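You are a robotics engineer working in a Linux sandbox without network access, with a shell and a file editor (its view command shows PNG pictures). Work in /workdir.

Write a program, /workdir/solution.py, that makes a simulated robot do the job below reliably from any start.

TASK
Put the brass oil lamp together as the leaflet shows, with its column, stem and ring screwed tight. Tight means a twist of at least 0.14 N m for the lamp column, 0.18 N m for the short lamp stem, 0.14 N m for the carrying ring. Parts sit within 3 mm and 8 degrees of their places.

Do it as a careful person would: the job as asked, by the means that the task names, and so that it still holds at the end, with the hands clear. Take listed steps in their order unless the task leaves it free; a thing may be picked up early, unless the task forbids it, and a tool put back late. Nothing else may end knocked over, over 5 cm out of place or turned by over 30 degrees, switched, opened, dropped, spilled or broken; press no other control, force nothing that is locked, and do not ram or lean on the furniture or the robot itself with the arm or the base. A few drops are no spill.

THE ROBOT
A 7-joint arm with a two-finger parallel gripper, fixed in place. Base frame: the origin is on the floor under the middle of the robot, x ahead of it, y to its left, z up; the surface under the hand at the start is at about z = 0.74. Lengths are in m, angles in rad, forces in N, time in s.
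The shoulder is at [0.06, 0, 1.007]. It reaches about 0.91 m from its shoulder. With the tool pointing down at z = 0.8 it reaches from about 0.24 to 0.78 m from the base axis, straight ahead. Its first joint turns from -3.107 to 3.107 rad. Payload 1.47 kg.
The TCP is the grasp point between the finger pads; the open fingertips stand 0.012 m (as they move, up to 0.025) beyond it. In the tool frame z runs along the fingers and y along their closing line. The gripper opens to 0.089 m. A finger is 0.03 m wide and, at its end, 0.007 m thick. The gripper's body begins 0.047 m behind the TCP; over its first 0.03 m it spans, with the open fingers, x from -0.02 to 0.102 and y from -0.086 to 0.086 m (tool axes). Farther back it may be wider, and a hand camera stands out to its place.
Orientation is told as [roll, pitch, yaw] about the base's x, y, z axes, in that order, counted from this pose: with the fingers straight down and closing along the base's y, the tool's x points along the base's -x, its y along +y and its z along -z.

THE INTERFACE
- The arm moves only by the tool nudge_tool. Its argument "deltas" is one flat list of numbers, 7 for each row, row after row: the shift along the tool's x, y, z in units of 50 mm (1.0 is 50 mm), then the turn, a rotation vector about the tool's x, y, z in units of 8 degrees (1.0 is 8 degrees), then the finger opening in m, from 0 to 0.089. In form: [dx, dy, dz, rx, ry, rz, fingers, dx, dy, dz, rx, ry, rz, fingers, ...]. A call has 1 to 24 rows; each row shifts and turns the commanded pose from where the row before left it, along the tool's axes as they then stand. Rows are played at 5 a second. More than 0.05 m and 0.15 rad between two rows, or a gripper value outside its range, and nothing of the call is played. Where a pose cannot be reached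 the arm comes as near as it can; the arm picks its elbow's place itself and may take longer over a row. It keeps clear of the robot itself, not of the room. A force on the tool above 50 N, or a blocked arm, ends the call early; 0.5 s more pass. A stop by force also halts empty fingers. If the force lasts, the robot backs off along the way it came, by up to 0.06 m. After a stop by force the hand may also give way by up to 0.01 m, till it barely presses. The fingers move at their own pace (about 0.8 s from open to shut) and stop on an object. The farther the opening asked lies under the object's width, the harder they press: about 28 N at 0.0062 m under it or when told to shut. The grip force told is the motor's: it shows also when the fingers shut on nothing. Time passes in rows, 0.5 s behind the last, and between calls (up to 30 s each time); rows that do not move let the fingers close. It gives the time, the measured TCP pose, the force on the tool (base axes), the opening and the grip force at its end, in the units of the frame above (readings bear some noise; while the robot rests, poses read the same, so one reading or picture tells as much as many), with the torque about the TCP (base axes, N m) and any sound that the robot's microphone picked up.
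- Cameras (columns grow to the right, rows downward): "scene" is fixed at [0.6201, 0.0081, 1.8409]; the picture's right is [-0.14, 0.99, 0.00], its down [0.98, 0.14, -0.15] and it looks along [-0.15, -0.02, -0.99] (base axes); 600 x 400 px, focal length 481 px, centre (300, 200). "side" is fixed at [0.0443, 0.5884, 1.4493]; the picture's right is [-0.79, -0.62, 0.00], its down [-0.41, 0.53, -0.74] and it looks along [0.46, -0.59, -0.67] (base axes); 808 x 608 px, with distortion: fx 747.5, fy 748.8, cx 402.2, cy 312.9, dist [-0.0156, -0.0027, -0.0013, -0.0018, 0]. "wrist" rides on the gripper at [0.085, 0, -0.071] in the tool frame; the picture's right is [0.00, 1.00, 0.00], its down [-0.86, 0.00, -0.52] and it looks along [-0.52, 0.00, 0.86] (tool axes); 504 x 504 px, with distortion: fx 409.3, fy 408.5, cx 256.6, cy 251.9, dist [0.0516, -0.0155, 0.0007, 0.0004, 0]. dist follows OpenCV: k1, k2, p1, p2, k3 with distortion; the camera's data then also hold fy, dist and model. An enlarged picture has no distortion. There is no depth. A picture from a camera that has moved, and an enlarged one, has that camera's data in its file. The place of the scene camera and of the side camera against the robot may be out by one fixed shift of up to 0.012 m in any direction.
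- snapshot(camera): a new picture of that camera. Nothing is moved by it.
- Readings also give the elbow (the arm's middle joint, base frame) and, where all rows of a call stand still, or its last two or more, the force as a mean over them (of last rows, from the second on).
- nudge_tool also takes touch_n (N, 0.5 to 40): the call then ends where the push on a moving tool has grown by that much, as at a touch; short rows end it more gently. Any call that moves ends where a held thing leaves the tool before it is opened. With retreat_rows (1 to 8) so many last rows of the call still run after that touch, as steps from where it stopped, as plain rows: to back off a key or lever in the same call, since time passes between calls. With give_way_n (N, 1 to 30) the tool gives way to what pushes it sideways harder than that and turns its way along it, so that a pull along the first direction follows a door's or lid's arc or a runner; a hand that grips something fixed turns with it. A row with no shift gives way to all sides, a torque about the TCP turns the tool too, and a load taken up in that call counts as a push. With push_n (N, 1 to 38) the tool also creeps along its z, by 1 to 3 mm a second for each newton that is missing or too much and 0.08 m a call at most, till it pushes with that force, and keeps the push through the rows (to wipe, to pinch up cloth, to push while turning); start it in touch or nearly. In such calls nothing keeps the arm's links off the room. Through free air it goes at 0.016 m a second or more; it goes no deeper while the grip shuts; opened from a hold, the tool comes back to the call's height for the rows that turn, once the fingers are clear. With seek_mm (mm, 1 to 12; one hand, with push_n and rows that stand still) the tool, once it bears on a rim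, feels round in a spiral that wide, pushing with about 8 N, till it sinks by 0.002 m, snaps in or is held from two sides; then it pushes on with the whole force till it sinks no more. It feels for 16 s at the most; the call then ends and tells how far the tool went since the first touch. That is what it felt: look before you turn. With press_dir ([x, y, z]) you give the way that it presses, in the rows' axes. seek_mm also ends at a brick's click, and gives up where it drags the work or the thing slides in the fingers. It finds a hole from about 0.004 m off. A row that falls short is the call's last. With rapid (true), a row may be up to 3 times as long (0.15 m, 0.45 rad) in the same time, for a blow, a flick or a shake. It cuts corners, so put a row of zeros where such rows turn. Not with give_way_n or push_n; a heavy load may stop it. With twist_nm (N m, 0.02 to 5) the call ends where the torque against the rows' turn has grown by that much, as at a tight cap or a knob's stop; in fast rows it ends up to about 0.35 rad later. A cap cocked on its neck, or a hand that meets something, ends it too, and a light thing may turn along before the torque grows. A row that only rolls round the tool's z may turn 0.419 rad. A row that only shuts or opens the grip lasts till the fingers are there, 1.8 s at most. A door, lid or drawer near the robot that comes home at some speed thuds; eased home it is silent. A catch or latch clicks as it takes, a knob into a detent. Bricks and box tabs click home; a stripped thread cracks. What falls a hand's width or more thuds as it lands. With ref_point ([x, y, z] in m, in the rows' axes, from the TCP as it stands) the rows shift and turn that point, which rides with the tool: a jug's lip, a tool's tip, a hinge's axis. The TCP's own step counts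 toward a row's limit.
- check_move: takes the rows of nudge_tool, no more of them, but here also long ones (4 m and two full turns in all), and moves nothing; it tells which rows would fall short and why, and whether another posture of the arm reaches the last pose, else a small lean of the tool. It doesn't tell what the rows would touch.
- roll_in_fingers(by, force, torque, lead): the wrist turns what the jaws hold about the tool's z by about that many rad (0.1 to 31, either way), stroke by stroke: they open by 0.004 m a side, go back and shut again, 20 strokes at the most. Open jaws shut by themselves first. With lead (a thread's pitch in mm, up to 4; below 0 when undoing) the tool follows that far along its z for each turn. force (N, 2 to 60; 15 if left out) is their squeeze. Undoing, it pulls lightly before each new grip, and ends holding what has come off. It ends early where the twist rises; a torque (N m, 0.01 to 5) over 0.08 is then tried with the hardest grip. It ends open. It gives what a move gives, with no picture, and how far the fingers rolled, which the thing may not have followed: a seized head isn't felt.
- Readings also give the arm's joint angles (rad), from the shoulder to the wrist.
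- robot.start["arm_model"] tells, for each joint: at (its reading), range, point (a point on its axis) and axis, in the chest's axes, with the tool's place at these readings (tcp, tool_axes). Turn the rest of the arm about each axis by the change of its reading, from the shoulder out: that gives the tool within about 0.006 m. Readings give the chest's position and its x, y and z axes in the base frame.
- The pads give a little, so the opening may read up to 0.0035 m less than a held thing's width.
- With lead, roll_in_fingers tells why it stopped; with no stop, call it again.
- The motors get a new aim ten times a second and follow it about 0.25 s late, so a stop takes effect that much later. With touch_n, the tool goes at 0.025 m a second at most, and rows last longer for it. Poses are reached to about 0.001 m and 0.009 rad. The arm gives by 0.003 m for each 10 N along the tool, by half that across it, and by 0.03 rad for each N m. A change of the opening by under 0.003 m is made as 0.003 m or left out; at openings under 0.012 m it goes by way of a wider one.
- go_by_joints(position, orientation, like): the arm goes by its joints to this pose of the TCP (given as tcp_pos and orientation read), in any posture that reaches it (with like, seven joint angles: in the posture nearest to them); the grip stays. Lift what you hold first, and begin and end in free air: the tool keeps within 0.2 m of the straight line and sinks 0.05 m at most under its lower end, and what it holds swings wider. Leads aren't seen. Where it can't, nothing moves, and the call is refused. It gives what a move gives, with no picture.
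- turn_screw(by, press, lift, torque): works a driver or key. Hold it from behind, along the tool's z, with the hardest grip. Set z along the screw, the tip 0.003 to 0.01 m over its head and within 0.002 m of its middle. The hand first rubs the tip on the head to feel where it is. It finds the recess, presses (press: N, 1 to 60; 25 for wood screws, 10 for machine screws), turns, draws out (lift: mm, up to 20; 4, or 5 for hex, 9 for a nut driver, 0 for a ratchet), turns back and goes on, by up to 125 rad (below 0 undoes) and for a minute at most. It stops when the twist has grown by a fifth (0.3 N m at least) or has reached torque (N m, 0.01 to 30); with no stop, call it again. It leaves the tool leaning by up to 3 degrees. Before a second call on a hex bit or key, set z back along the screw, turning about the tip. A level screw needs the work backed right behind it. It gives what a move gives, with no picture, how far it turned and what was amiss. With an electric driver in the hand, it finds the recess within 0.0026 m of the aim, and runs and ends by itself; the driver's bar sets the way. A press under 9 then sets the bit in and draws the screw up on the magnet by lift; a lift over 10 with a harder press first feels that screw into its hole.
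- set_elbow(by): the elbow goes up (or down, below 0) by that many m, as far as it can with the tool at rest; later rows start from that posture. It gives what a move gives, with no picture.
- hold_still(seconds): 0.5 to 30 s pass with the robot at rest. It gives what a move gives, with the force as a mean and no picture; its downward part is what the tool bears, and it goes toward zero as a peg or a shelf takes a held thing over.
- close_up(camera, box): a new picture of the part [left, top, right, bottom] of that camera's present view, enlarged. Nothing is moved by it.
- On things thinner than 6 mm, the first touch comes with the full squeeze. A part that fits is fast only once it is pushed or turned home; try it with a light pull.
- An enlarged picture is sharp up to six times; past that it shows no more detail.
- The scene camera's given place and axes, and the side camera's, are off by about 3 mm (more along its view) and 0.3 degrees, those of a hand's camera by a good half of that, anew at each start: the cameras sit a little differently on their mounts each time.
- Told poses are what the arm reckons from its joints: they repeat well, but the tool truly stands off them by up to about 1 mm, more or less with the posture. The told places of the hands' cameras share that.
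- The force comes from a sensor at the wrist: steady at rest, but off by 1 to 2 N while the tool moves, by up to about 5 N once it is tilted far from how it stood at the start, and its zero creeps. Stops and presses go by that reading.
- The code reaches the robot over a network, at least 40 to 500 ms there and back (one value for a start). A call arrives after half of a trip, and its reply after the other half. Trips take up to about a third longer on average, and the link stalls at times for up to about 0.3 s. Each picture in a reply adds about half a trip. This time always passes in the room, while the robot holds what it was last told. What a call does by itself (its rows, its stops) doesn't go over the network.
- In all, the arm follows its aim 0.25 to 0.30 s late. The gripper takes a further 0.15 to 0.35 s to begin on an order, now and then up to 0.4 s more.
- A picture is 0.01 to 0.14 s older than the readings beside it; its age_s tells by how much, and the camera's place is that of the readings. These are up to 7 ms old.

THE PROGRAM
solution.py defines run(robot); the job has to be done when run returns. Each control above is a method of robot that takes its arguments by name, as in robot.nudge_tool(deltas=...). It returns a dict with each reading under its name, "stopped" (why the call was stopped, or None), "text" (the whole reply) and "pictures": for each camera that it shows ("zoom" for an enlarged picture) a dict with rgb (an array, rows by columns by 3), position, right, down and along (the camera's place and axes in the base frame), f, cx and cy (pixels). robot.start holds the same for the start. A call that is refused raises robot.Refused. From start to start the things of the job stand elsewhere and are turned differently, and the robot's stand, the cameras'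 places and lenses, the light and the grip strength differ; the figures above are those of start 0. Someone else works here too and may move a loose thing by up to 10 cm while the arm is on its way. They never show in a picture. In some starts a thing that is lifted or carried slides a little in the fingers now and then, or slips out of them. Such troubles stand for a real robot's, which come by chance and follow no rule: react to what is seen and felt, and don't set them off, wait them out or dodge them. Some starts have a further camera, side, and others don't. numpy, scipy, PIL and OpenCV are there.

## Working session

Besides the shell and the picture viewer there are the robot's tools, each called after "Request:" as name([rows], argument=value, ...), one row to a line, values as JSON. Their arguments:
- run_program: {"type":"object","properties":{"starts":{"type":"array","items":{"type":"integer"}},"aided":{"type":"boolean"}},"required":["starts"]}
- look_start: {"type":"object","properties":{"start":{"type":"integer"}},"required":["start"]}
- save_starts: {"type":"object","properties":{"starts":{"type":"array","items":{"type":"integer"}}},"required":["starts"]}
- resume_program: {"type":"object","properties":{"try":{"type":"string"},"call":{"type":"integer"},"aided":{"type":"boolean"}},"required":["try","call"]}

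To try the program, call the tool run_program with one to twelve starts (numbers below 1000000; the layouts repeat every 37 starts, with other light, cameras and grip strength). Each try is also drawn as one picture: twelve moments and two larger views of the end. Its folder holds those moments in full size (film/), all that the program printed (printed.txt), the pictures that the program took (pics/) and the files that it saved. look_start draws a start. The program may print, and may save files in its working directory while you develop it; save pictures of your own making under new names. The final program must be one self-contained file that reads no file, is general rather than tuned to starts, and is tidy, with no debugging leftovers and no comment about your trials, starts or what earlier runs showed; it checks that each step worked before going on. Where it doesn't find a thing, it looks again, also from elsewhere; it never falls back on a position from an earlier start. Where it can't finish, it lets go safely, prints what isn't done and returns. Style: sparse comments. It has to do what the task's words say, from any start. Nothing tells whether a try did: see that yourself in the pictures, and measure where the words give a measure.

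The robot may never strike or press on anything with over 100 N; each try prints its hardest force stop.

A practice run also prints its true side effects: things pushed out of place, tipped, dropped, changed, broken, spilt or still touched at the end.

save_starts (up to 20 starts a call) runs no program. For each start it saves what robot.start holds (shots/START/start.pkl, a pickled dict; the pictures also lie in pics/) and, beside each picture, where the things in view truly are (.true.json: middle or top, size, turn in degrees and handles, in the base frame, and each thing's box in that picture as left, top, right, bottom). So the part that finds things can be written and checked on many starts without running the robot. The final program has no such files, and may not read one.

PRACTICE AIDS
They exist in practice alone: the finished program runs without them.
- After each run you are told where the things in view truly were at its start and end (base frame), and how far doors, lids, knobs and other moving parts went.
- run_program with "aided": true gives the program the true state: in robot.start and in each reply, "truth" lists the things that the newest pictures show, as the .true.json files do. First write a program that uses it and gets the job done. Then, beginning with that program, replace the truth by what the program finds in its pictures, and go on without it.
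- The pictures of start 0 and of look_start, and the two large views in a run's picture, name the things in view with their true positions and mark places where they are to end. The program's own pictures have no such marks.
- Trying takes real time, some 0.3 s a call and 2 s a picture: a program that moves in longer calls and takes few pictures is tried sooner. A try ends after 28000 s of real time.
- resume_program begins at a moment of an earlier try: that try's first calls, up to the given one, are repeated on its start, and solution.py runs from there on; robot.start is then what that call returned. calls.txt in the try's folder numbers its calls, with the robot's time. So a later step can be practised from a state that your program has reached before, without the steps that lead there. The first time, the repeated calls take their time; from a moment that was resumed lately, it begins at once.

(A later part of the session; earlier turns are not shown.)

```bash
cd /workdir && sed -n 700,1180p solution.py
```

```text
    def forward(self, Q):
        Q = np.atleast_2d(Q) - self.rest
        R, t = np.eye(3), np.zeros((len(Q), 3))
        axes, pivots = np.empty((2, len(Q), 7, 3))
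        for i, K in enumerate(self.cross):
            axes[:, i], pivots[:, i] = R @ self.axes[i], R @ self.pivots[i] + t
            R = R @ (np.eye(3) + np.sin(Q[:, i, None, None]) * K + (1 - np.cos(Q[:, i, None, None])) * (K @ K))
            t = pivots[:, i] - R @ self.pivots[i]
        T = np.tile(np.eye(4), (len(Q), 1, 1))
        T[:, :3, :3], T[:, :3, 3] = R @ self.tool[:3, :3], R @ self.tool[:3, 3] + t
        return T, axes, pivots

    def solve(self, goals, Q, steps=30):
        """Postures near Q for these poses, and which of them get there."""
        goals, Q = np.asarray(goals), np.array(Q, float)
        error, live = np.ones(len(Q)), np.arange(len(Q))
        for _ in range(steps):
            T, axes, pivots = self.forward(Q[live])
            miss = np.c_[goals[live, :3, 3] - T[:, :3, 3],
                         0.3 * rotvec(goals[live, :3, :3] @ T[:, :3, :3].transpose(0, 2, 1))]
            error[live] = np.linalg.norm(miss, axis=1)
            free = np.where((Q[live] <= self.low) | (Q[live] >= self.high), 0.2, 1.0)
            J = np.concatenate([np.cross(axes, T[:, None, :3, 3] - pivots), 0.3 * axes], 2) * free[..., None]
            d = (J @ np.linalg.solve(J.transpose(0, 2, 1) @ J + 4e-4 * np.eye(6), miss[..., None]))[..., 0] * free
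            Q[live] = np.clip(Q[live] + d / np.maximum(1, abs(d).max(1, keepdims=True) / 0.45), self.low, self.high)
            live = live[error[live] > 0.3 * MM]
            if not len(live):
                break
        return Q, error < 1.0 * MM

    def strain(self, Q):
        stretched, folded = np.maximum(1.0 - Q[:, 3], 0), np.maximum(Q[:, 3] - 2.55, 0)
        limits = np.maximum(0.3 - np.minimum(Q - self.low, self.high - Q), 0).sum(1)
        bent_back = 1 - ramp(Q[:, 5], 0, 0.45)
        return 0.7 * abs(Q[:, 2]) + 0.25 * abs(Q[:, 4]) + 4 * stretched + 3 * folded + 4 * limits + bent_back

    def near_enough(self, goals):
        out = goals[:, :3, 3] - 0.247 * goals[:, :3, 2] - self.shoulder
        along = (out * goals[:, :3, 2]).sum(1)
        return np.hypot(along, np.sqrt(np.maximum((out * out).sum(1) - along ** 2, 0)) - 0.076) < 0.645

    def postures(self, goals):
        """The easiest posture for each pose and its cost, which is infinite out of reach."""
        goals = np.asarray(goals)
        best, cost = np.zeros((len(goals), 7)), np.full(len(goals), np.inf)
        near = np.flatnonzero(self.near_enough(goals))
        if len(near):
            seeds = np.array([(0, 0.3, 0, 1.8, q5, q6, 0) for q5, q6 in ((0, 1.2), (1.3, 1.2), (-1.3, 1.2), (0, -0.6))])
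            wanted, Q = np.repeat(goals[near], len(seeds), 0), np.tile(seeds, (len(near), 1))
            Q[:, 0] = heading((wanted[:, :3, 3] - 0.2 * wanted[:, :3, 2] - self.shoulder).T)
            gap = self.forward(Q)[0][:, :3, :3].transpose(0, 2, 1) @ wanted[:, :3, :3]
            Q[:, 6] = np.arctan2(gap[:, 1, 0] - gap[:, 0, 1], gap[:, 0, 0] + gap[:, 1, 1])
            Q, reached = self.solve(wanted, Q)
            costs = np.where(reached & (Q[:, 3] > 0.55), self.strain(Q), np.inf).reshape(len(near), -1)
            best[near] = Q.reshape(len(near), -1, 7)[np.arange(len(near)), costs.argmin(1)]
            cost[near] = costs.min(1)
        return best, cost

    def links(self, Q):
        """Centres of the balls that cover the arm from the elbow to the wrist."""
        _, axes, pivots = self.forward(Q)
        balls = [pivots[:, at, None] + np.multiply(offsets, MM) @ axes[:, ways] for at, ways, offsets in LINK_BALLS]
        return np.concatenate(balls, 1)


def post(x, y, radius, top):
    return np.array([(x + radius * np.cos(a), y + radius * np.sin(a), z)
                     for a in circle(16) for z in np.arange(TABLE, top, 0.025)])


STAND = np.r_[post(0.06, 0, 0.08, 1.09), post(-0.10, 0.17, 0.028, 1.5)]


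class Obstacles:
    """The table, the robot's own stand, these things, and the wall behind the leaflet."""

    def __init__(self, things):
        self.points = np.vstack([STAND] + [thing.points for thing in things])
        self.columns, self.tree = self.points.T.copy(), cKDTree(self.points)
        self.walls = [(t.T[:3, 0], max(0.88, t.T[:3, 0] @ t.T[:3, 3] + 0.17)) for t in things if t.kind == 'leaflet']

    def room_gap(self, points):
        return min([points[:, 2].min() - TABLE] + [far - (points @ back).max() for back, far in self.walls])

    def hand_gap(self, T, boxes, limit=0.01):
        corners = apply(T, box_corners(boxes).reshape(-1, 3))
        inside = (self.columns > corners.min(0)[:, None] - limit) & (self.columns < corners.max(0)[:, None] + limit)
        near = apply(inverse(T), self.points[inside[0] & inside[1] & inside[2]])
        corners[:32, 2] += 2.2 * MM  # the fingers may come that much nearer to the table
        return min(self.room_gap(corners), box_distance(boxes, near, limit))

    def gap(self, points, limit=0.02):
        return min(limit, self.room_gap(points), self.tree.query(points, distance_upper_bound=limit)[0].min())

    def arm_gap(self, links):
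        return self.gap(links.reshape(-1, 3), 0.15) - BALL


# ---------------------------------------------------------------- moving

OPEN = 0.089
ROOMY = 0.03
HAND_CAMERA = np.array([0.085, 0, -0.071])
STRIDE = np.array([0.8, 0.5, 0.8, 0.5, 0.6, 0.6, 1.4])
SWIVELS = np.outer([-1.4, -0.7, 0.7, 1.4], [-0.6, 0, 1, 0, -0.5, 0, 0])


def tool_pose(reply):
    return pose(Rotation.from_euler('xyz', reply['orientation']).as_matrix(), reply['tcp_pos']) @ DOWN


def camera_pose(shot):
    return frame(shot['along'], np.asarray(shot['right']), shot['position'])


class Arm:
    def __init__(self, robot, things):
        self.robot, self.things, self.cameras = robot, things, robot.start['pictures']
        self.reply, self.T = robot.start, tool_pose(robot.start)
        self.chain = Chain(robot.start)
        self.opening = min(self.width, OPEN)
        self.held, self.hold, self.held_width = None, None, 0.0
        told = camera_pose(self.cameras['wrist'])
        self.mount = pose((inverse(self.T) @ told)[:3, :3], HAND_CAMERA)
        self.offsets = [told[:3, 3] - apply(self.T, HAND_CAMERA)]
        self.lens = np.eye(4)
        self.shunned = []

    @property
    def q(self):
        return np.array(self.reply['joint angles'])

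    @property
    def width(self):
        return self.reply['grip_width']

    def note(self, reply):
        self.reply, self.T = reply, tool_pose(reply)
        if self.held:
            self.held.T = self.T @ self.hold
            if self.width < self.held_width - 6 * MM or 'left the' in (reply['stopped'] or ''):
                kind = self.held.kind
                self.things.remove(self.held)
                self.held = None
                raise Setback(f'the {kind} slipped out of the fingers')
        return reply['stopped']

    def obstacles(self, *left_out):
        return Obstacles([t for t in self.things if t is not self.held and t not in left_out])

    def play(self, rows, **options):
        """Plays rows (shift in m, turn in rad); gives why they were stopped, if they were."""
        rows = [[*np.divide(row[:3], 0.05), *np.divide(row[3:], 8 * DEG), self.opening] for row in rows]
        for part in np.array_split(np.array(rows), (len(rows) + 23) // 24):
            stopped = self.note(self.robot.nudge_tool(deltas=part.ravel().tolist(), **options))
            if stopped:
                return stopped
        return None

    def move(self, goal, step=0.02, rest=1, **options):
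        start = self.T
        way, spin = goal[:3, 3] - start[:3, 3], rotvec(inverse(start) @ goal)
        n = int(max(np.linalg.norm(way) / step, np.linalg.norm(spin) / 0.1)) + 1
        rows = [np.r_[way @ (start @ turn(spin * i / n))[:3, :3], spin] / n for i in range(n)]
        return self.play(rows + [np.zeros(6)] * rest, **options)

    def slide(self, way, **options):
        return self.move(shift(way) @ self.T, **options)

    def fingers(self, opening):
        self.opening = float(np.clip(opening, 0, OPEN))
        self.play([np.zeros(6)] * 2)

    def spread(self, opening):
        """Sets the empty fingers to this opening, unless they would come near something here."""
        if opening < self.width or self.obstacles().hand_gap(self.T, hand_boxes(opening)) > 8 * MM:
            self.fingers(opening)

    def gaps(self, Q, obstacles):
        """Yields the tool's place and the least clearance in each posture."""
        boxes = hand_boxes(self.width)
        load = apply(self.hold, self.held.shape.points[::3]) if self.held else None
        for T, links in zip(self.chain.forward(Q)[0], self.chain.links(Q)):
            gap = min(obstacles.hand_gap(T, boxes, ROOMY), obstacles.arm_gap(links))
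            yield T[:3, 3], gap if load is None else min(gap, obstacles.gap(apply(T, load), ROOMY))

    def stages(self, a, b):
        coarse = self.chain.forward(np.linspace(a, b, 12))[0] @ np.array([[0, 0, 0.06, 1], [0.11, 0, -0.08, 1]]).T
        return np.linspace(a, b, int(np.linalg.norm(np.diff(coarse, axis=0), axis=1).sum(0).max() / 0.015) + 2)

    def route(self, goal):
        """Postures that lead to the goal: straight, over the top, or by a random search from both ends."""
        obstacles, start, lift = self.obstacles(), self.q, -np.eye(7)[1]
        ends = list(self.gaps([start, goal], obstacles))

        def needed(place, room):
            return min(room, *(least - 2 * MM + 5 * room * np.linalg.norm(place - end) for end, least in ends))

        def free(*stops, room=ROOMY):
            return all(gap >= needed(place, room)
                       for a, b in zip(stops, stops[1:]) for place, gap in self.gaps(self.stages(a, b), obstacles))

        routes = [[]]
        for height in (0.12, 0.25, 0.45, 0.7):
            routes += [[(start + goal) / 2 + height * lift], [start + height * lift, goal + height * lift]]
        for vias in routes:
            if free(start, *vias, goal):
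                return [*vias, goal]
        trees, rng = ([[start]], [[goal]]), np.random.default_rng(len(self.shunned))
        for i in range(1500):
            grown, other, room = trees[i % 2], trees[1 - i % 2], ROOMY * (1 - i / 2500)
            path = grown[int(len(grown) * rng.random() ** 2)]
            step = rng.normal(0, 1, 7) * [1, 1, 0.3, 1.5, 1, 1.5, 1.5] + lift
            q = np.clip(path[-1] + step * rng.choice([0.07, 0.15, 0.3]), self.chain.low, self.chain.high)
            if len(path) < 4 and q[3] > 0.6 and free(path[-1], q, room=room):
                grown.append(path + [q])
                for branch in sorted(other, key=lambda branch: abs(branch[-1] - q).sum() + 0.5 * len(branch))[:2]:
                    if free(q, branch[-1], room=room):
                        stops = grown[-1] + branch[::-1]
                        return stops[::-1 if i % 2 else 1][1:]
        raise Setback('there is no free way for the arm')

    def swing(self, q, T=None):
        """Goes by the joints in short strides; on long ones the robot may choose another posture, and another way."""
        tools, _, pivots = self.chain.forward(np.linspace(self.q, q, 15))
        sag = (pivots[0, 3:5, 2] - pivots[:, 3:5, 2]).max() - max(tools[0, 2, 3] - tools[-1, 2, 3], 0)
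        strides = int(max(sag / 0.05, *(abs(q - self.q) / STRIDE))) + 1
        for stop in np.linspace(self.q, q, strides + 1)[1:-1]:
            self.stride(stop)
        self.stride(q, T)

    def stride(self, q, T=None, splits=2):
        path = self.chain.forward(np.linspace(self.q, q, 15))[0][:, :3, 3]
        bow = np.linalg.norm(path - np.linspace(path[0], path[-1], 15), axis=1).max()
        if bow < 0.15 and path[:, 2].min() > min(path[0, 2], path[-1, 2]) - 0.035:
            goal = self.chain.forward(q)[0][0] if T is None else T
            angles = Rotation.from_matrix((goal @ DOWN)[:3, :3]).as_euler('xyz')
            try:
                reply = self.robot.go_by_joints(position=goal[:3, 3].tolist(), orientation=angles.tolist(),
                                                like=q.tolist())
                if self.note(reply):
                    raise Setback(f'the arm was stopped on its way: {reply["stopped"]}')
                if np.linalg.norm(np.subtract(*self.chain.links([self.q, q])), axis=1).max() > 0.06:
                    raise Setback('the arm took another posture than was asked')
                return
            except self.robot.Refused as refusal:
                if not splits:
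                    raise Setback(f'the arm refused a move: {refusal}')
                splits -= 1
        self.stride((self.q + q) / 2, None, splits)
        self.stride(q, T, splits)

    def travel(self, q, T=None):
        self.shunned.append(q)
        for via in self.route(q)[:-1]:
            self.swing(via)
        self.swing(q, T)
        self.shunned.pop()

    def reachable(self, goals, costs, obstacles, margin=0.02, batch=120):
        """Yields cost, index and posture of the poses that the arm reaches with its links clear, the cheapest first."""
        goals, costs = np.asarray(goals), np.asarray(costs, float)
        order = [i for i in np.argsort(costs, kind='stable') if np.isfinite(costs[i])]
        order = np.array(order, int)[self.chain.near_enough(goals[order])]
        waiting = []

        def queue(chosen, Q, strain, swivelled):
            total = costs[chosen] + strain + 0.08 * abs(Q - self.q).sum(1)
            total += sum(1.5 * (abs(Q - q)[:, :6].max(1) < 0.4) for q in self.shunned)
            waiting.extend((*entry, swivelled) for entry in zip(total, chosen, Q) if np.isfinite(entry[0]))
            waiting.sort(key=lambda entry: entry[0])

        for first in range(0, len(order), batch):
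            chosen = order[first:first + batch]
            queue(chosen, *self.chain.postures(goals[chosen]), False)
            bound = costs[order[first + batch]] + 0.6 if first + batch < len(order) else np.inf
            while waiting and waiting[0][0] <= bound:
                cost, i, q, swivelled = waiting.pop(0)
                gap = obstacles.arm_gap(self.chain.links(q))
                if gap >= margin:
                    yield cost, i, q
                elif gap > -0.03 and not swivelled:
                    Q, reached = self.chain.solve([goals[i]] * len(SWIVELS), q + SWIVELS)
                    queue([i] * len(Q), Q, np.where(reached, self.chain.strain(Q) + 0.8, np.inf), True)

    def follows(self, q, goals, obstacles):
        """Whether the arm gets to all these poses from about this posture, with its links clear."""
        Q, reached = self.chain.solve(goals, [q] * len(goals), 15)
        return (reached.all() and Q[:, 3].min() > 0.5 and abs(Q - q).max() < 0.9
                and obstacles.arm_gap(self.chain.links(Q)) > 0.012)

    def go_near(self, q, T):
        """Travels to a pose, in a posture like this one."""
        Q, reached = self.chain.solve([T], [q])
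        if not reached[0]:
            raise Setback('a pose is out of reach')
        self.travel(Q[0], T)

    def go_to_one(self, goals, costs, margin=0.025, test=None):
        """Travels to the best of these poses that is free."""
        obstacles, tries = self.obstacles(), 0
        for _, i, q in self.reachable(goals, costs, obstacles, margin):
            if next(self.gaps([q], obstacles))[1] >= margin and (test is None or test(goals[i], q)):
                try:
                    self.travel(q, goals[i])
                    return i
                except Setback:
                    tries += 1
                    if tries > 4:
                        raise
        raise Setback('no free pose in reach')

    def shoot(self, camera, box):
        shot = self.robot.close_up(camera=camera, box=[int(v) for v in box])['pictures']['zoom']
        return Picture(shot['rgb'], camera_pose(shot), shot['f'], shot['cx'], shot['cy'])

    def picture(self, point=None, radius=None):
        """A picture from the hand, enlarged to this radius round the point."""
        camera = self.cameras['wrist']
        size = min(camera['rgb'].shape[:2])
        corner, side = np.zeros(2), size
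        if point is not None:
            v = apply(inverse(self.T @ self.mount), point)
            side = int(np.clip(2 * camera['f'] * radius / max(v[2], 0.05), size / 5, size))
            middle = [camera['cx'], camera['cy']] + camera['f'] * v[:2] / max(v[2], 0.05)
            corner = np.clip(middle - side / 2, 0, size - side).astype(int)
        pic = self.shoot('wrist', [*corner, *(corner + side)])
        self.offsets.append(pic.eye - apply(self.T, HAND_CAMERA))
        told = shift(-np.median(self.offsets, axis=0)) @ pic.C
        pic.C, self.T = told @ self.lens, told @ inverse(self.mount)
        if self.held:
            self.held.T, pic.cluttered = self.T @ self.hold, True
        boxes = hand_boxes(self.width + 1.5 * MM * bool(self.held))
        pic.blank(box_corners(boxes[:8]), self.T, int(0.008 * pic.f) + 1)
        return pic

    def scene_pictures(self):
        """The scene camera's view in four enlarged parts, with the arm left blank."""
        h, w = self.cameras['scene']['rgb'].shape[:2]
        pics = [self.shoot('scene', np.r_[corner, corner + 1] * [w, h, w, h] / 2) for corner in BOX_CORNERS[:4, 1:]]
        for pic in pics:
            blank_arm(pic, self.chain, self.q, self.T)
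        return pics

    def look(self, point, distance, sights=(-Z,), test=None):
        """Brings the hand's camera to look at a point, as nearly along one of these directions as it can."""
        goals, costs = [], []
        directions = [-Z] + [slanted(a, b) for a in np.array([15, 30, 45, 60]) * DEG for b in circle(12)]
        for direction, roll, nearer in itertools.product(directions, circle(12), (1.0, 0.8)):
            eye = frame(direction, level(roll), point - direction * distance * nearer)
            goals.append(eye @ inverse(self.mount))
            costs.append(2.5 * np.arccos(np.clip(np.max(sights @ direction), -1, 1)) + 3 * (1 - nearer))
        try:
            self.go_to_one(goals, costs, test=test)
        except Setback:
            self.go_to_one(goals, costs, margin=0.015)


def blank_arm(pic, chain, q, T):
    pivots = chain.forward(q)[2][0]
    joints = [pivots[0] - 0.27 * Z, pivots[0], pivots[2], pivots[3], pivots[4], apply(T, -0.25 * Z)]
    ball = unit([v for v in itertools.product((-1, 0, 1), repeat=3) if any(v)])
    pic.blank([np.r_[a + r * ball, b + r * ball] for a, b, r in zip(joints, joints[1:], (0.08, 0.1, 0.1, 0.11, 0.08))])
    pic.blank(box_corners(hand_boxes(OPEN) + [-0.012, 0.012]), T)


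# ---------------------------------------------------------------- choosing grasps

# For each part: the middle of a grip (its y is the closing line), its width, its number of turns about z, its price.
SIDEWAYS = turn(90 * DEG * X)
GRIPS = {
    'foot': [(shift(29 * MM * Z), 36, 24, 0)],
    'column': [(shift(32 * MM * Z), 35, 36, 0)],
    'font': [(shift(28 * MM * Z), 80, 2, 0), (shift(31.5 * MM * Z), 17, 24, 0.3)],
    'lid': [(shift(17 * MM * Z), 24, 24, 0)],
    'stem': [(shift(26 * MM * Z), 27, 36, 0), (shift(31 * MM * Z) @ SIDEWAYS, 62, 2, 2)],
    'ring': [(shift(42 * MM * Z) @ SIDEWAYS @ turn(90 * DEG * Z), 47.5, 2, 0),
             (shift(42 * MM * Z) @ SIDEWAYS, 47.5, 12, 2), (shift(33 * MM * Z) @ SIDEWAYS, 66, 2, 2),
             (shift(7.5 * MM * Z), 21.8, 24, 2.5)],
    'wick holder': [(shift(20.5 * MM * Z), 15, 24, 0)],
    'shade': [(shift(78 * MM * Z) @ turn(90 * DEG * Z), 56, 2, 0), (shift(82 * MM * Z), 2, 2, 3)],
    'flat shade': [(shift(57 * MM * Z) @ turn(90 * DEG * Z), 54.3, 2, 0)],
}
SPARE_GRIPS = {
    'column': [(shift(7.5 * MM * Z), 29.6, 36, 1), (shift(72 * MM * Z), 7.6, 36, 4)],
    'stem': [(shift(7.5 * MM * Z), 24.7, 36, 1)],
}
# Where on the pad the middle of the grip lies: across it, and behind the tip.
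PAD_PLACES = [*itertools.product((0, -4, 4, -8, 8, -11, 11), (3.5, 5, 6.5, 8, 11, 14)),
              (-12.5, 2.5), (12.5, 2.5), (-14, 1), (14, 1)]
PAD_PLACES = sorted(((x * MM, d * MM, 8 / min(d, 15 - abs(x)) - 0.7) for x, d in PAD_PLACES),
                    key=lambda place: place[2] + 20 * abs(place[0]))
BACK_OFF = 0.05


class Grasp:
    """G is the tool's pose in the part's frame, pad the grip's place on the pads, and q the arm's posture."""

    def __init__(self, G, width, opening, pad, q):
        self.G, self.width, self.opening, self.pad, self.q = G, width, opening, pad, q
        self.shut, self.open = hand_boxes(width), hand_boxes(opening)

    def suits(self, thing):
        points = apply(inverse(self.G), thing.shape.points)
        checks = [(self.shut[:4], 0, -0.4), (self.shut[4:], 0, 1.5)] + [(self.open, d, 2) for d in (0, 0.012, 0.025)]
        return all(box_distance(boxes, points + back * Z, 3 * MM) > least * MM for boxes, back, least in checks)

    def gap(self, T, obstacles, enough):
        """The clearance of the hand as it shuts at T, and on its way there or back."""
        gap = obstacles.hand_gap(T, self.shut)
        for back in (0, 0.012, 0.03, BACK_OFF):
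            if gap >= enough:
                gap = min(gap, obstacles.hand_gap(T @ shift(-back * Z), self.open))
        return gap


def tightness(gap):
    return 150 * max(0.007 - gap, 0)


def lean(T):
    return np.arccos(np.clip(-T[..., 2, 2], -1, 1))


def blocked(T, width, obstacles):
    """Whether the hand meets something at a grip with its middle at T, wherever that lies on the pads."""
    core = hand_boxes(width) + np.outer([14 * MM, 0, 6.5 * MM], [1, -1])
    core = core[core[:, 0, 0] < core[:, 0, 1]]
    return obstacles.hand_gap(T @ shift((7.5 * MM - fingertip(width)) * Z), core) < 2.5 * MM


def grasps(arm, thing, obstacles, thorough=False):
    """Yields the ways to take a thing, the easiest first: cost, and grasps that differ only on the pads.

    A thorough search goes in finer steps, leans the hand farther, and uses spare grips and the corners of the pads.
    """
    pad_places = [place for place in PAD_PLACES if place[1] > 3 * MM or thorough or thing.flat]
    grips = GRIPS['flat shade' if thing.flat else thing.kind] + thorough * SPARE_GRIPS.get(thing.kind, [])
    fine, most_lean, most_tilt = (3, 75 * DEG, 0.7) if thorough else (1, 63 * DEG, 0.45)
    ways = []
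    for middle, width, spins, price in grips:
        for spin, pitch in itertools.product(circle(spins * fine if spins > 2 else spins), circle(36 * fine)):
            G = middle @ turn(spin * Z) @ turn(pitch * Y) @ DOWN
            T = thing.T @ G
            if lean(T) < most_lean and abs(T[2, 1]) < most_tilt:
                ways.append((G, width * MM, price + 0.6 * lean(T) + 4 * abs(T[2, 1])))
                if price > 1 and 0.04 < abs(T[2, 1]) < 0.2:
                    lower_pad = apply(T, -np.sign(T[2, 1]) * width / 2 * MM * Y)
                    levelled = about(lower_pad, swung(T[:3, 1], unit(T[:3, 1] * [1, 1, 0]))) @ T
                    ways.append((inverse(thing.T) @ levelled, width * MM, ways[-1][2] + 0.2))
    if not ways:
        return
    goals = [thing.T @ G @ shift(-0.02 * Z) for G, _, _ in ways]
    for cost, i, q in arm.reachable(goals, [way[2] for way in ways], obstacles):
        G, width, _ = ways[i]
        if blocked(thing.T @ G, width, obstacles):
            continue
        found = []
        for (x, depth, price), spare in itertools.product(pad_places, (0.015, 0.008)):
            if len(found) > 7 or (found and found[-1][1].pad == (x, depth)):
                continue
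            shifted = G @ shift((-x, 0, depth - fingertip(width)))
            room = apply(thing.T @ shifted, box_corners(hand_boxes(width)[:2]))[..., 2].min() - TABLE
            if room < (0.3 if thing.flat else 1.0) * MM:
                continue
            grasp = Grasp(shifted, width, min(width + spare, OPEN), (x, depth), q)
            gap = grasp.gap(thing.T @ grasp.G, obstacles, 2.5 * MM)
            if gap >= 2.5 * MM and grasp.suits(thing):
                found.append((price + tightness(gap + 2 * MM) + 40 * (0.015 - spare), grasp))
        if found:
            yield cost, found


def grasp_cost(arm, thing, obstacles):
    return min([cost + min(price for price, _ in choices)
                for cost, choices in itertools.islice(grasps(arm, thing, obstacles), 6)], default=np.inf)


class Seat:
    """Where a part is let go (T); how far above that it first meets what takes it, and how far it may fall."""
```

```bash
cd /workdir && sed -n 1180,1680p solution.py
```

```text
    def __init__(self, T, entry, fall=0.0, price=0.0):
        self.T, self.entry, self.fall, self.price = T, entry, fall, price
        self.q = None

    def above(self, height):
        return shift(height * Z) @ self.T


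HOVER = 0.012
STANDOFF = 0.04


def best_placing(arm, choices, seats, obstacles, limit=np.inf, least=1.5 * MM):
    """The cheapest way to bring the thing to one of the seats with one of these grasps: cost, grasp, seat."""
    goals = np.array([seat.above(seat.entry) @ choices[0][1].G for seat in seats])
    prices = np.where(lean(goals) < 100 * DEG, [seat.price for seat in seats] + 0.5 * lean(goals), np.inf)
    best = (limit, None, None)
    for cost, i, q in arm.reachable(goals, prices, obstacles, 0.02 + seats[0].entry / 2):
        seat = seats[i]
        if cost + min(price for price, _ in choices) >= best[0]:
            break
        for price, grasp in choices:
            if cost + price >= best[0]:
                continue
            low = seat.above(seat.fall) @ grasp.G
            gap = grasp.gap(low, obstacles, least)
            for height in np.arange(0.012, seat.entry + STANDOFF, 0.012):
                if gap >= least:
                    gap = min(gap, obstacles.hand_gap(shift(height * Z) @ low, grasp.shut))
            ends = [low, seat.above(seat.entry + STANDOFF) @ grasp.G, low @ shift(-BACK_OFF * Z)]
            if gap >= least and cost + price + tightness(gap) < best[0] and arm.follows(q, ends, obstacles):
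                best = (cost + price + tightness(gap), grasp, seat)
                seat.q = q
    return best


def plan(arm, thing, seats, tried=(), thorough=False):
    """A grasp that brings the thing to one of the seats, or None. Grasps like those tried before cost more."""
    obstacles = arm.obstacles(thing)
    best, weighed, rivals = (np.inf, None, None), {}, 0
    for cost, choices in itertools.islice(grasps(arm, thing, obstacles, thorough), 150 if seats else 0):
        if cost + 0.8 > best[0] or rivals > (60 if thorough else 12):
            break
        rivals += best[1] is not None
        first = choices[0][1]
        T = thing.T @ first.G
        cost += sum(1.5 * (np.linalg.norm(rotvec(inverse(T) @ old)) < 0.3) for old in tried)
        if not arm.follows(first.q, [T, T @ shift(-BACK_OFF * Z), shift(0.04 * Z) @ T], obstacles):
            continue
        fresh = []
        for price, grasp in choices:
            key = (grasp.opening, grasp.pad, *np.round(grasp.G[2 if thing.kind in ROUND else slice(3)], 3).ravel())
            if cost + price < weighed.get(key, np.inf):
                weighed[key] = cost + price
                fresh.append((price, grasp))
        if fresh:
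            price, grasp, seat = best_placing(arm, fresh, seats, obstacles, best[0] - cost)
            if grasp:
                best = (cost + price, grasp, seat)
    return best[1]


# ---------------------------------------------------------------- knowing where things are

FLAT = [0.01, 0.01, 0.0006, 0.003, 0.003]
FIXED = 1e-4
AXIAL = ('foot', 'column', 'lid', 'stem')
ON_FONT = ('font', 'wick holder', 'shade')
HUBS = {'font': (np.eye(4), 7 * DEG), 'ring': (shift(42 * MM * Z) @ UPRIGHT, 18 * DEG)}


class Bench:
    """What is known of the things on the table, and the looks that keep it so."""

    def __init__(self, robot):
        self.things = []
        self.arm = Arm(robot, self.things)
        self.scene_error = np.zeros(3)
        self.places = np.array([self.arm.chain.shoulder * [1, 1, 0] + r * level(a * DEG) + PLANE * Z
                                for r in np.arange(0.3, 0.93, 0.015) for a in range(-76, 77, 2)])
        self.margins = np.zeros(len(self.places))
        self.emptied, self.refuted = [], []
        self.stale, self.lamp_moved, self.calibrated = True, False, False

    def loose(self, kind):
        return [t for t in self.things if t.kind == kind and not t.fitted]

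    def lamp(self, *kinds):
        return [t for t in self.things if t.fitted and (t.kind in kinds or not kinds)]

    def missing(self):
        kinds = [t.kind for t in self.things]
        return [kind for kind, n in INVENTORY.items() for _ in range(n - kinds.count(kind))]

    def trial(self, pics, things, slack, reach=5 * MM, axes=np.eye(3), guess=np.eye(4)):
        """How well these things fit the pictures at best, and the motion that takes them there."""
        copies = [Thing(t.kind, guess @ t.T) for t in things]
        score = fit(pics, copies, slack, [t for t in self.things if t not in things], reach, axes)
        return score, copies[0].T @ inverse(things[0].T)

    def unwind(self, pics, thing, score, slack, axes):
        """A fit may catch only the round body of the font or the ring; tries other turns, and gives the best score."""
        if thing.kind in HUBS and score > 0.4:
            hub, step = HUBS[thing.kind]
            start, bar = thing.T, score + 0.06
            for n in sorted(range(-10, 11), key=abs)[1:]:
                if score > 0.8:
                    break
                guess = start @ hub @ turn(n * step * Z) @ inverse(thing.T @ hub)
                turned, motion = self.trial(pics, [thing], slack, 5 * MM, axes, guess)
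                if turned > bar:
                    thing.T, score, bar = motion @ thing.T, turned, turned
        return score

    def measure(self, pics, thing, reach=5 * MM):
        """Fits a loose thing to the pictures, within the ways that it can rest."""
        spin = FIXED if thing.kind in ROUND else 0.2
        if thing.upright:
            thing.T = about(thing.centre, swung(thing.T[:3, 2], Z)) @ thing.T if not thing.aloft else thing.T
            slack, axes = FLAT + [spin], np.eye(3)
        else:
            slack, axes = [0.01, 0.01, 0.005, spin, 0.2, 0.2], frame(Z, thing.T[:3, 2], Z)[:3, :3]
        score = self.unwind(pics, thing, fit(pics, [thing], slack, self.things, reach, axes), slack, axes)
        if thing.kind == 'shade' and abs(thing.T[2, 1]) > 0.99 and thing.centre[2] < TABLE + 9 * MM:
            along = turn((heading(thing.T[:3, 2]) + np.pi / 2) * Z)
            laid = on_table('shade', shift(thing.centre) @ along @ rest_poses('shade')[0][0]) @ inverse(thing.T)
            as_laid, motion = self.trial(pics, [thing], [0.01, 0.01, FIXED, FIXED, FIXED, 0.2], 2 * MM, guess=laid)
            if not as_laid < score - 0.06:
                thing.T, score = motion @ thing.T, as_laid
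        if not thing.upright and thing.points[:, 2].min() < TABLE:
            thing.T = on_table(thing.kind, thing.T)
        return score

    def slot_is_filled(self, shade, pic):
        """Whether a shade stands in this slot of its block; without a close picture, whether one was left there."""
        place = shade.T[:3, 3]
        if pic is None:
            return all(np.linalg.norm(place - empty) > 0.03 for empty in self.emptied)
        score = self.measure([pic], shade, 7 * MM)
        if score < 0.3:
            self.emptied.append(place)
        return score > 0.65

    def detect(self, view, kinds, known, pic=None):
        found = find(view, [kind for kind in kinds if SHAPES[kind].colour in ('paper', 'wood')], known)
        for shade in [shade for t in known + found if t.kind == 'shade block' for shade in shades_in(t)]:
            others = [t for t in known + found if t.kind == 'shade']
            if (len(others) < INVENTORY['shade'] and all(np.linalg.norm(t.centre - shade.centre) > 0.03 for t in others)
                    and self.slot_is_filled(shade, pic)):
                found.append(shade)
        left = list(kinds)
        for thing in found:
            left.remove(thing.kind)
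        return found + find(view, [kind for kind in left if 'brass' in SHAPES[kind].colour], known + found)

    def overview(self):
        """The table as the scene camera shows it, the arm being swung aside."""
        arm, pics = self.arm, []
        if not self.things:
            pics = arm.scene_pictures()
            arm.slide(max(0, 1.08 - arm.T[2, 3]) * Z, step=0.04)
        for side in sorted((-1.45, 1.45), key=lambda a: abs(a - arm.q[0])):
            out = level(side)
            goals = [frame(-Z, out, arm.chain.shoulder * [1, 1, 0] + r * out + 1.08 * Z) for r in (0.46, 0.52, 0.4)]
            try:
                arm.go_to_one(goals, [0, 1, 2])
            except Setback:
                continue
            pics += arm.scene_pictures()
        pics = pics or arm.scene_pictures()
        for pic in pics:
            pic.C = shift(-self.scene_error) @ pic.C
        return plan_view(pics)

    def survey(self):
        """Finds the loose things anew. What the hand's camera has shown counts for more than this distant view."""
        view = self.overview()
        before = [t for t in self.things if not t.fitted and t is not self.arm.held
                  and view.shows(apply(t.T, t.shape.corners)).mean() > 0.7]
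        self.things[:] = [t for t in self.things if t not in before]
        for new in self.detect(view, self.missing(), list(self.things)):
            same = [t for t in before if t.kind == new.kind and t.kind not in PERIOD
                    and np.linalg.norm(t.centre - new.centre) < 0.006 and t.T[:3, 2] @ new.T[:3, 2] > 0.9]
            if sum(t.kind == new.kind and np.linalg.norm(t.centre - new.centre) < 0.015 for t in self.refuted) < 2:
                self.things.append(same[0] if same else new)
        for old in before:
            if old.kind in self.missing() and Obstacles(self.things).tree.query(old.centre)[0] > 0.012:
                self.things.append(old)
        self.margins = np.maximum(self.margins, table_margins(view, self.things, self.places))
        self.stale = False

    def refresh(self, pic):
        """Brings the loose things that a picture from the hand shows up to date."""
        doubtful = {}
        for thing in [t for t in self.things if not t.fitted and t is not self.arm.held]:
            share = pic.shows(thing.points).mean()
            if share > 0.1:
                before = thing.T
                score = self.measure([pic], thing, 7 * MM)
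                if not score > 0.6:
                    thing.T = before
                    if share > 0.7 and np.isfinite(score) and thing.kind != 'leaflet':
                        doubtful[thing] = score
        kinds = [t.kind for t in doubtful] + [kind for kind in self.missing() if kind != 'leaflet']
        if not kinds:
            return
        known = list(doubtful)
        self.things[:] = [t for t in self.things if t not in known]
        for new in self.detect(plan_view([pic]), kinds, list(self.things), pic):
            doubtful[new] = np.nan_to_num(self.measure([pic], new, 7 * MM)) - 0.05
        for thing in sorted(doubtful, key=doubtful.get, reverse=True):
            twin = any(t.kind == thing.kind and np.linalg.norm(t.centre - thing.centre) < 0.014 for t in self.things)
            if thing.kind in self.missing() and doubtful[thing] > 0.3 and not twin:
                self.things.append(thing)
        gone = [t for t in known if t not in self.things and t.kind in self.missing()]
        self.refuted, self.stale = self.refuted + gone, self.stale or bool(gone)

    def search(self, kind):
        """Goes over the table with the hand's camera till a loose thing of this kind is found."""
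        places = [r * level(a * DEG) for r, angles in ((0.4, (-60, -20, 20, 60)), (0.7, (75, 50, 25, 0, -25, -50)))
                  for a in angles]
        for tilt, place in itertools.product((0, 0.55), places):
            try:
                self.arm.look(place + TABLE * Z, 0.45, [slanted(tilt, heading(place) + np.pi / 2)])
            except Setback:
                continue
            self.refresh(self.arm.picture())
            if self.loose(kind):
                return
        raise Missing(f'no {kind} is to be found')

    def in_sight(self, thing):
        """A test for tool poses: whether the hand's camera sees most of the thing from there."""
        points = thing.points[::len(thing.shape.points) // 30 + 1]
        others = [t for t in self.things if t not in (thing, self.arm.held) and t.points[:, 2].max() > TABLE + 0.03]

        def hidden(eye):
            return np.any([t.shape.hides(apply(inverse(t.T), points), apply(inverse(t.T), eye)) for t in others], 0)

        anyway = np.all([hidden(thing.centre - 0.3 * slanted(0.7, angle)) for angle in circle(6)], 0)
        return lambda T, q: np.mean(hidden((T @ self.arm.mount)[:3, 3]) & ~anyway) < 0.3

    def locate(self, kind, preference=lambda thing: 0):
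        """Looks at a loose thing of this kind from above; gives it with the picture."""
        arm = self.arm
        if self.stale or not self.loose(kind):
            self.survey()
        if not self.loose(kind):
            self.search(kind)
        thing = max(self.loose(kind), key=preference)
        sights = [-Z]
        if kind == 'shade' and abs(thing.T[2, 1]) < 0.5:
            sights = [slanted(0.5, heading(side * thing.T[:3, 1])) for side in (-1, 1)]
        for _ in range(2):
            arm.look(thing.centre, 0.28, sights, self.in_sight(thing))
            if arm.width < 0.012:
                arm.spread(0.05)
            self.refresh(arm.picture())
            if self.stale or not self.loose(kind):
                break
            place = thing.centre
            thing = min(self.loose(kind), key=lambda t: np.linalg.norm(t.centre - place))
            if np.linalg.norm(thing.centre - place) < 0.06:
                pic = arm.picture(thing.centre, thing.shape.radius + 0.012)
                score = self.measure([pic], thing)
                if score > 0.55:
                    return thing, pic
                self.things.remove(thing)
                self.refuted.append(thing)
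                break
        raise Setback(f'the {kind} cannot be made out')

    def ground(self, foot, pic):
        """The foot stands on the table; where it seems not to, the hand's camera is off along its view."""
        error = (TABLE - foot.T[2, 3]) / pic.C[2, 2]
        foot.T = shift(error * pic.C[:3, 2]) @ foot.T
        pic.C, self.arm.lens = pic.C @ shift(error * Z), self.arm.lens @ shift(error * Z)

    def calibrate(self, foot, pic):
        """Measures the foot, and how the hand's camera truly sits, from views all round it."""
        arm, pics = self.arm, [pic]
        self.ground(foot, pic)
        out = unit((foot.centre - arm.chain.shoulder) * [1, 1, 0])
        leans = np.arange(0, 41, 5) * DEG
        for height, rolls in ((0.16, (2.0, -2.0)), (0.07, (-2.0, 0, 2.0))):
            arm.go_to_one([frame(slanted(a, heading(out)), out, foot.centre) @ shift(-(height + 0.008) * Z)
                           for a in leans], 10 * leans, margin=0.015)
            for roll in rolls:
                try:
                    arm.travel(np.r_[arm.q[:6], roll], arm.T @ turn((roll - arm.q[6]) * Z))
                except Setback:
                    continue
                pics.append(arm.picture(foot.centre, 0.085))
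        scores = [self.trial([pic], [foot], FLAT + [FIXED], 4 * MM)[0] for pic in pics]
        if len(pics) < 4 or not np.min(scores) > 0.6:
            raise Setback('the foot was not seen from all round')
        told = pic.C
        score = fit(pics, [foot], [0.005, 0.005, 0.0003, 1e-3, 1e-3, FIXED], self.things, 8 * MM,
                    lens=[0.0015] * 3 + [0.004] * 3)
        if not score > np.mean(scores) - 0.07:
            raise Setback('the views of the foot do not agree')
        arm.lens = arm.lens @ inverse(told) @ pic.C
        self.calibrated = True

    def match_cameras(self):
        """Takes the scene camera's error from where the hand's camera sees the foot."""
        for foot in self.loose('foot'):
            self.arm.look(foot.centre, 0.3)
            pic, seen = self.arm.picture(), Thing('foot', foot.T)
            if fit([pic], [seen], [0.02, 0.02, 0.005, 1e-3, 1e-3, FIXED], reach=0.022) > 0.7:
                self.ground(seen, pic)
                self.scene_error = (foot.centre - seen.centre) * [1, 1, 0]
                for thing in self.things:
                    thing.T = shift(-self.scene_error) @ thing.T

    def track_lamp(self, pics, reach=8 * MM):
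        """Fits the lamp to the pictures; its font and its ring may have turned as well."""
        core = [t for t in self.lamp(*AXIAL) if t.checked]
        score, motion = self.trial(pics, core, [reach, reach, 0.3 * MM] + [FIXED] * 3, reach)
        way = (apply(motion, core[0].centre) - core[0].centre) * [1, 1, 0]
        self.lamp_moved = not score > 0.55
        if self.lamp_moved:
            raise Setback('the lamp is not where it was')
        if np.linalg.norm(way) < 2 * MM:
            for pic in pics:
                pic.C = shift(-way) @ pic.C
        else:
            for thing in self.lamp():
                thing.T = shift(way) @ thing.T
        for part in self.lamp('font', 'ring'):
            best = (0.55, 0)
            for angle in sorted(np.arange(-80, 91, 10) * DEG, key=abs):
                score, motion = self.trial(pics, [part], [0.4 * MM] * 3 + [0.002, 0.002, 0.1], 7 * MM,
                                           guess=about(part.centre, turn(angle * Z)))
                best = max(best, (np.nan_to_num(score), rotvec(motion)[2]))
                if best[0] > 0.75:
                    break
            for thing in self.lamp(*ON_FONT) if part.kind == 'font' else [part]:
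                thing.T = about(part.centre, turn(best[1] * Z)) @ thing.T

    def find_lamp(self):
        arm, foot = self.arm, self.lamp('foot')[0]
        for take in (self.lamp_view, self.overview):
            known = [t for t in self.things if not t.fitted and np.linalg.norm(t.centre - foot.centre) > 0.2]
            for seen in find(take(), ['foot'], known):
                way = (seen.centre - foot.centre) * [1, 1, 0]
                for thing in self.lamp():
                    thing.T = shift(way) @ thing.T
                arm.look(foot.centre, 0.42)
                try:
                    return self.track_lamp([arm.picture()], 0.022)
                except Setback:
                    continue
        raise Setback('the lamp is not to be found')

    def lamp_view(self):
        self.arm.look(self.lamp('foot')[0].centre, 0.45)
        return plan_view([self.arm.picture()])


# ---------------------------------------------------------------- the job

PITCH = 1.25 * MM
THREAD = 3 * PITCH
# For each screwed part: the twist asked for, and the width and the fingertips' height at which it is turned.
SCREWED = {'column': (0.14, 32, 56.5), 'stem': (0.18, 27, 19), 'ring': (0.14, 8, 33)}
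# For each part on the lamp's axis: its height above the table, and how far it slides over the part below.
STACK = {'column': (32, 12), 'font': (92, 65.5), 'lid': (126, 31.5), 'stem': (146, 11.5), 'ring': (196, 12)}
STEPS = ['column', 'font', 'lid', 'stem', 'ring'] + ['wick holder'] * 4 + ['shade'] * 2
PATIENCE = 900
LAMP_REACH = 0.608
PROBES = [r * MM * level(angle + np.pi / 2) for r, n in ((0, 1), (1.0, 6), (2.0, 10)) for angle in circle(n)]


class Job(Bench):
    def __init__(self, robot):
        super().__init__(robot)
        self.grasp, self.tried, self.misses, self.site = None, [], 0, None
        self.vetted, self.inspected, self.aimed_at = [], False, np.zeros(3)

    def to_do(self):
        left = list(STEPS)
        for thing in self.lamp(*STEPS):
            if thing.checked:
                left.remove(thing.kind)
        return left

    def step(self):
        unchecked = [t for t in self.lamp() if not t.checked]
        if self.arm.held and not self.lamp_moved:
            self.deliver()
        elif not self.lamp():
            self.begin()
        elif self.lamp_moved:
            self.find_lamp()
        elif unchecked and unchecked[0].kind in SCREWED and not unchecked[0].tight and not self.misses:
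            self.screw(unchecked[0])
        elif unchecked:
            self.confirm(unchecked[0])
        elif self.to_vet():
            self.vet(self.to_vet()[0])
        elif self.to_do():
            self.fetch(self.to_do()[0])
        else:
            self.inspect()

    def work(self):
        """Goes step by step till the lamp is finished, or till too many steps in a row have brought nothing."""
        least, reason, idle, since = len(STEPS), None, 0, self.arm.reply['time_s']
        while self.to_do() or not self.inspected:
            if idle > 60 or self.arm.reply['time_s'] > since + PATIENCE:
                return reason or 'it made no headway'
            try:
                self.step()
            except (Setback, self.arm.robot.Refused) as setback:
                if str(setback) != reason:
                    print(f'Setback: {setback}.')
                reason = str(setback)
            idle += 1
            if len(self.to_do()) < least:
                least, reason, idle, since = len(self.to_do()), None, 0, self.arm.reply['time_s']
                self.tried, self.arm.shunned = [], []
        return None

    def give_up(self):
        """Leaves what the hand holds on the table, or else on whatever is below it."""
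        for release in (self.put_down, self.lower_and_let_go):
            with contextlib.suppress(Setback, self.arm.robot.Refused):
                if self.arm.held:
                    release()

    def lower_and_let_go(self):
        self.sink(self.arm.held.points[:, 2].min() - TABLE)
        self.let_go()

    def begin(self):
        """Takes the foot as the lamp's start; one too far out to be worked on from above is brought nearer first."""
        self.arm.fingers(OPEN)
        if not self.things:
            self.survey()
            self.match_cameras()
        foot, pic = self.locate('foot')
        if not self.calibrated:
            self.calibrate(foot, pic)
        if self.distance(foot.centre) < LAMP_REACH:
            foot.T, foot.fitted, foot.checked, self.site = shift([*foot.T[:2, 3], TABLE]), True, True, None
        elif self.spots(foot):
            self.take(foot, pic)
        else:
            self.make_room(foot)

    def distance(self, points):
        return np.linalg.norm((points - self.arm.chain.shoulder)[..., :2], axis=-1)

    def make_room(self, foot):
        """Chooses the site within reach where least is in the foot's way, and takes a part away from there."""
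        places, needed = self.places, foot.shape.radius + 0.02
        others = [t for t in self.things if t is not foot]
        blocked = np.array([cKDTree(t.points).query(places)[0] < needed for t in others])
        prices = [t.shape.radius if t.kind in STEPS else np.inf for t in others]
        prices = np.where(blocked.T, prices, 0).sum(1) + 0.03 * np.linalg.norm(places - foot.centre, axis=1)
        prices[(self.margins < needed) | (self.distance(places) > LAMP_REACH)] = np.inf
        if not np.isfinite(prices.min()):
            self.stale = True
            raise Setback('there is no room for the foot within reach')
        self.site, part = places[prices.argmin()], others[blocked[:, prices.argmin()].argmax()]
        self.take(*self.locate(part.kind, lambda t: -np.linalg.norm(t.centre - part.centre)))

    def to_vet(self):
        early = len(self.lamp()) == 1
        return [t for t in self.things if early and t.kind in STEPS[1:] and t not in self.vetted]

    def vet(self, thing):
        """Moves a part away early if the finished lamp would be in the way of taking it."""
        foot = self.lamp('foot')[0].T[:3, 3]
        planned = [Thing(kind, shift(foot + height * MM * Z) @ turn((heading(foot) + np.pi / 2) * Z))
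                   for kind, (height, _) in STACK.items()]

        def cost(part, more):
            return grasp_cost(self.arm, part, Obstacles([t for t in self.things if t is not part] + more))

        self.vetted.append(thing)
        if cost(thing, planned) > 3:
            thing, pic = self.locate(thing.kind, lambda t: -np.linalg.norm(t.centre - thing.centre))
            if cost(thing, planned) > min(cost(thing, []) + 1, 20):
                if len(self.tried) < 4:
                    self.vetted.pop()
                self.take(thing, pic)

    # ------------------------------------------------------------ taking and putting down

    def failures(self, thing):
        return sum(np.linalg.norm(T[:3, 3] - thing.centre) < 0.03 for T in self.tried)

    def fetch(self, kind):
        def ease(thing):
            return thing.aloft - np.linalg.norm(thing.centre - self.arm.chain.shoulder) - 0.15 * self.failures(thing)

        try:
            self.take(*self.locate(kind, ease))
```

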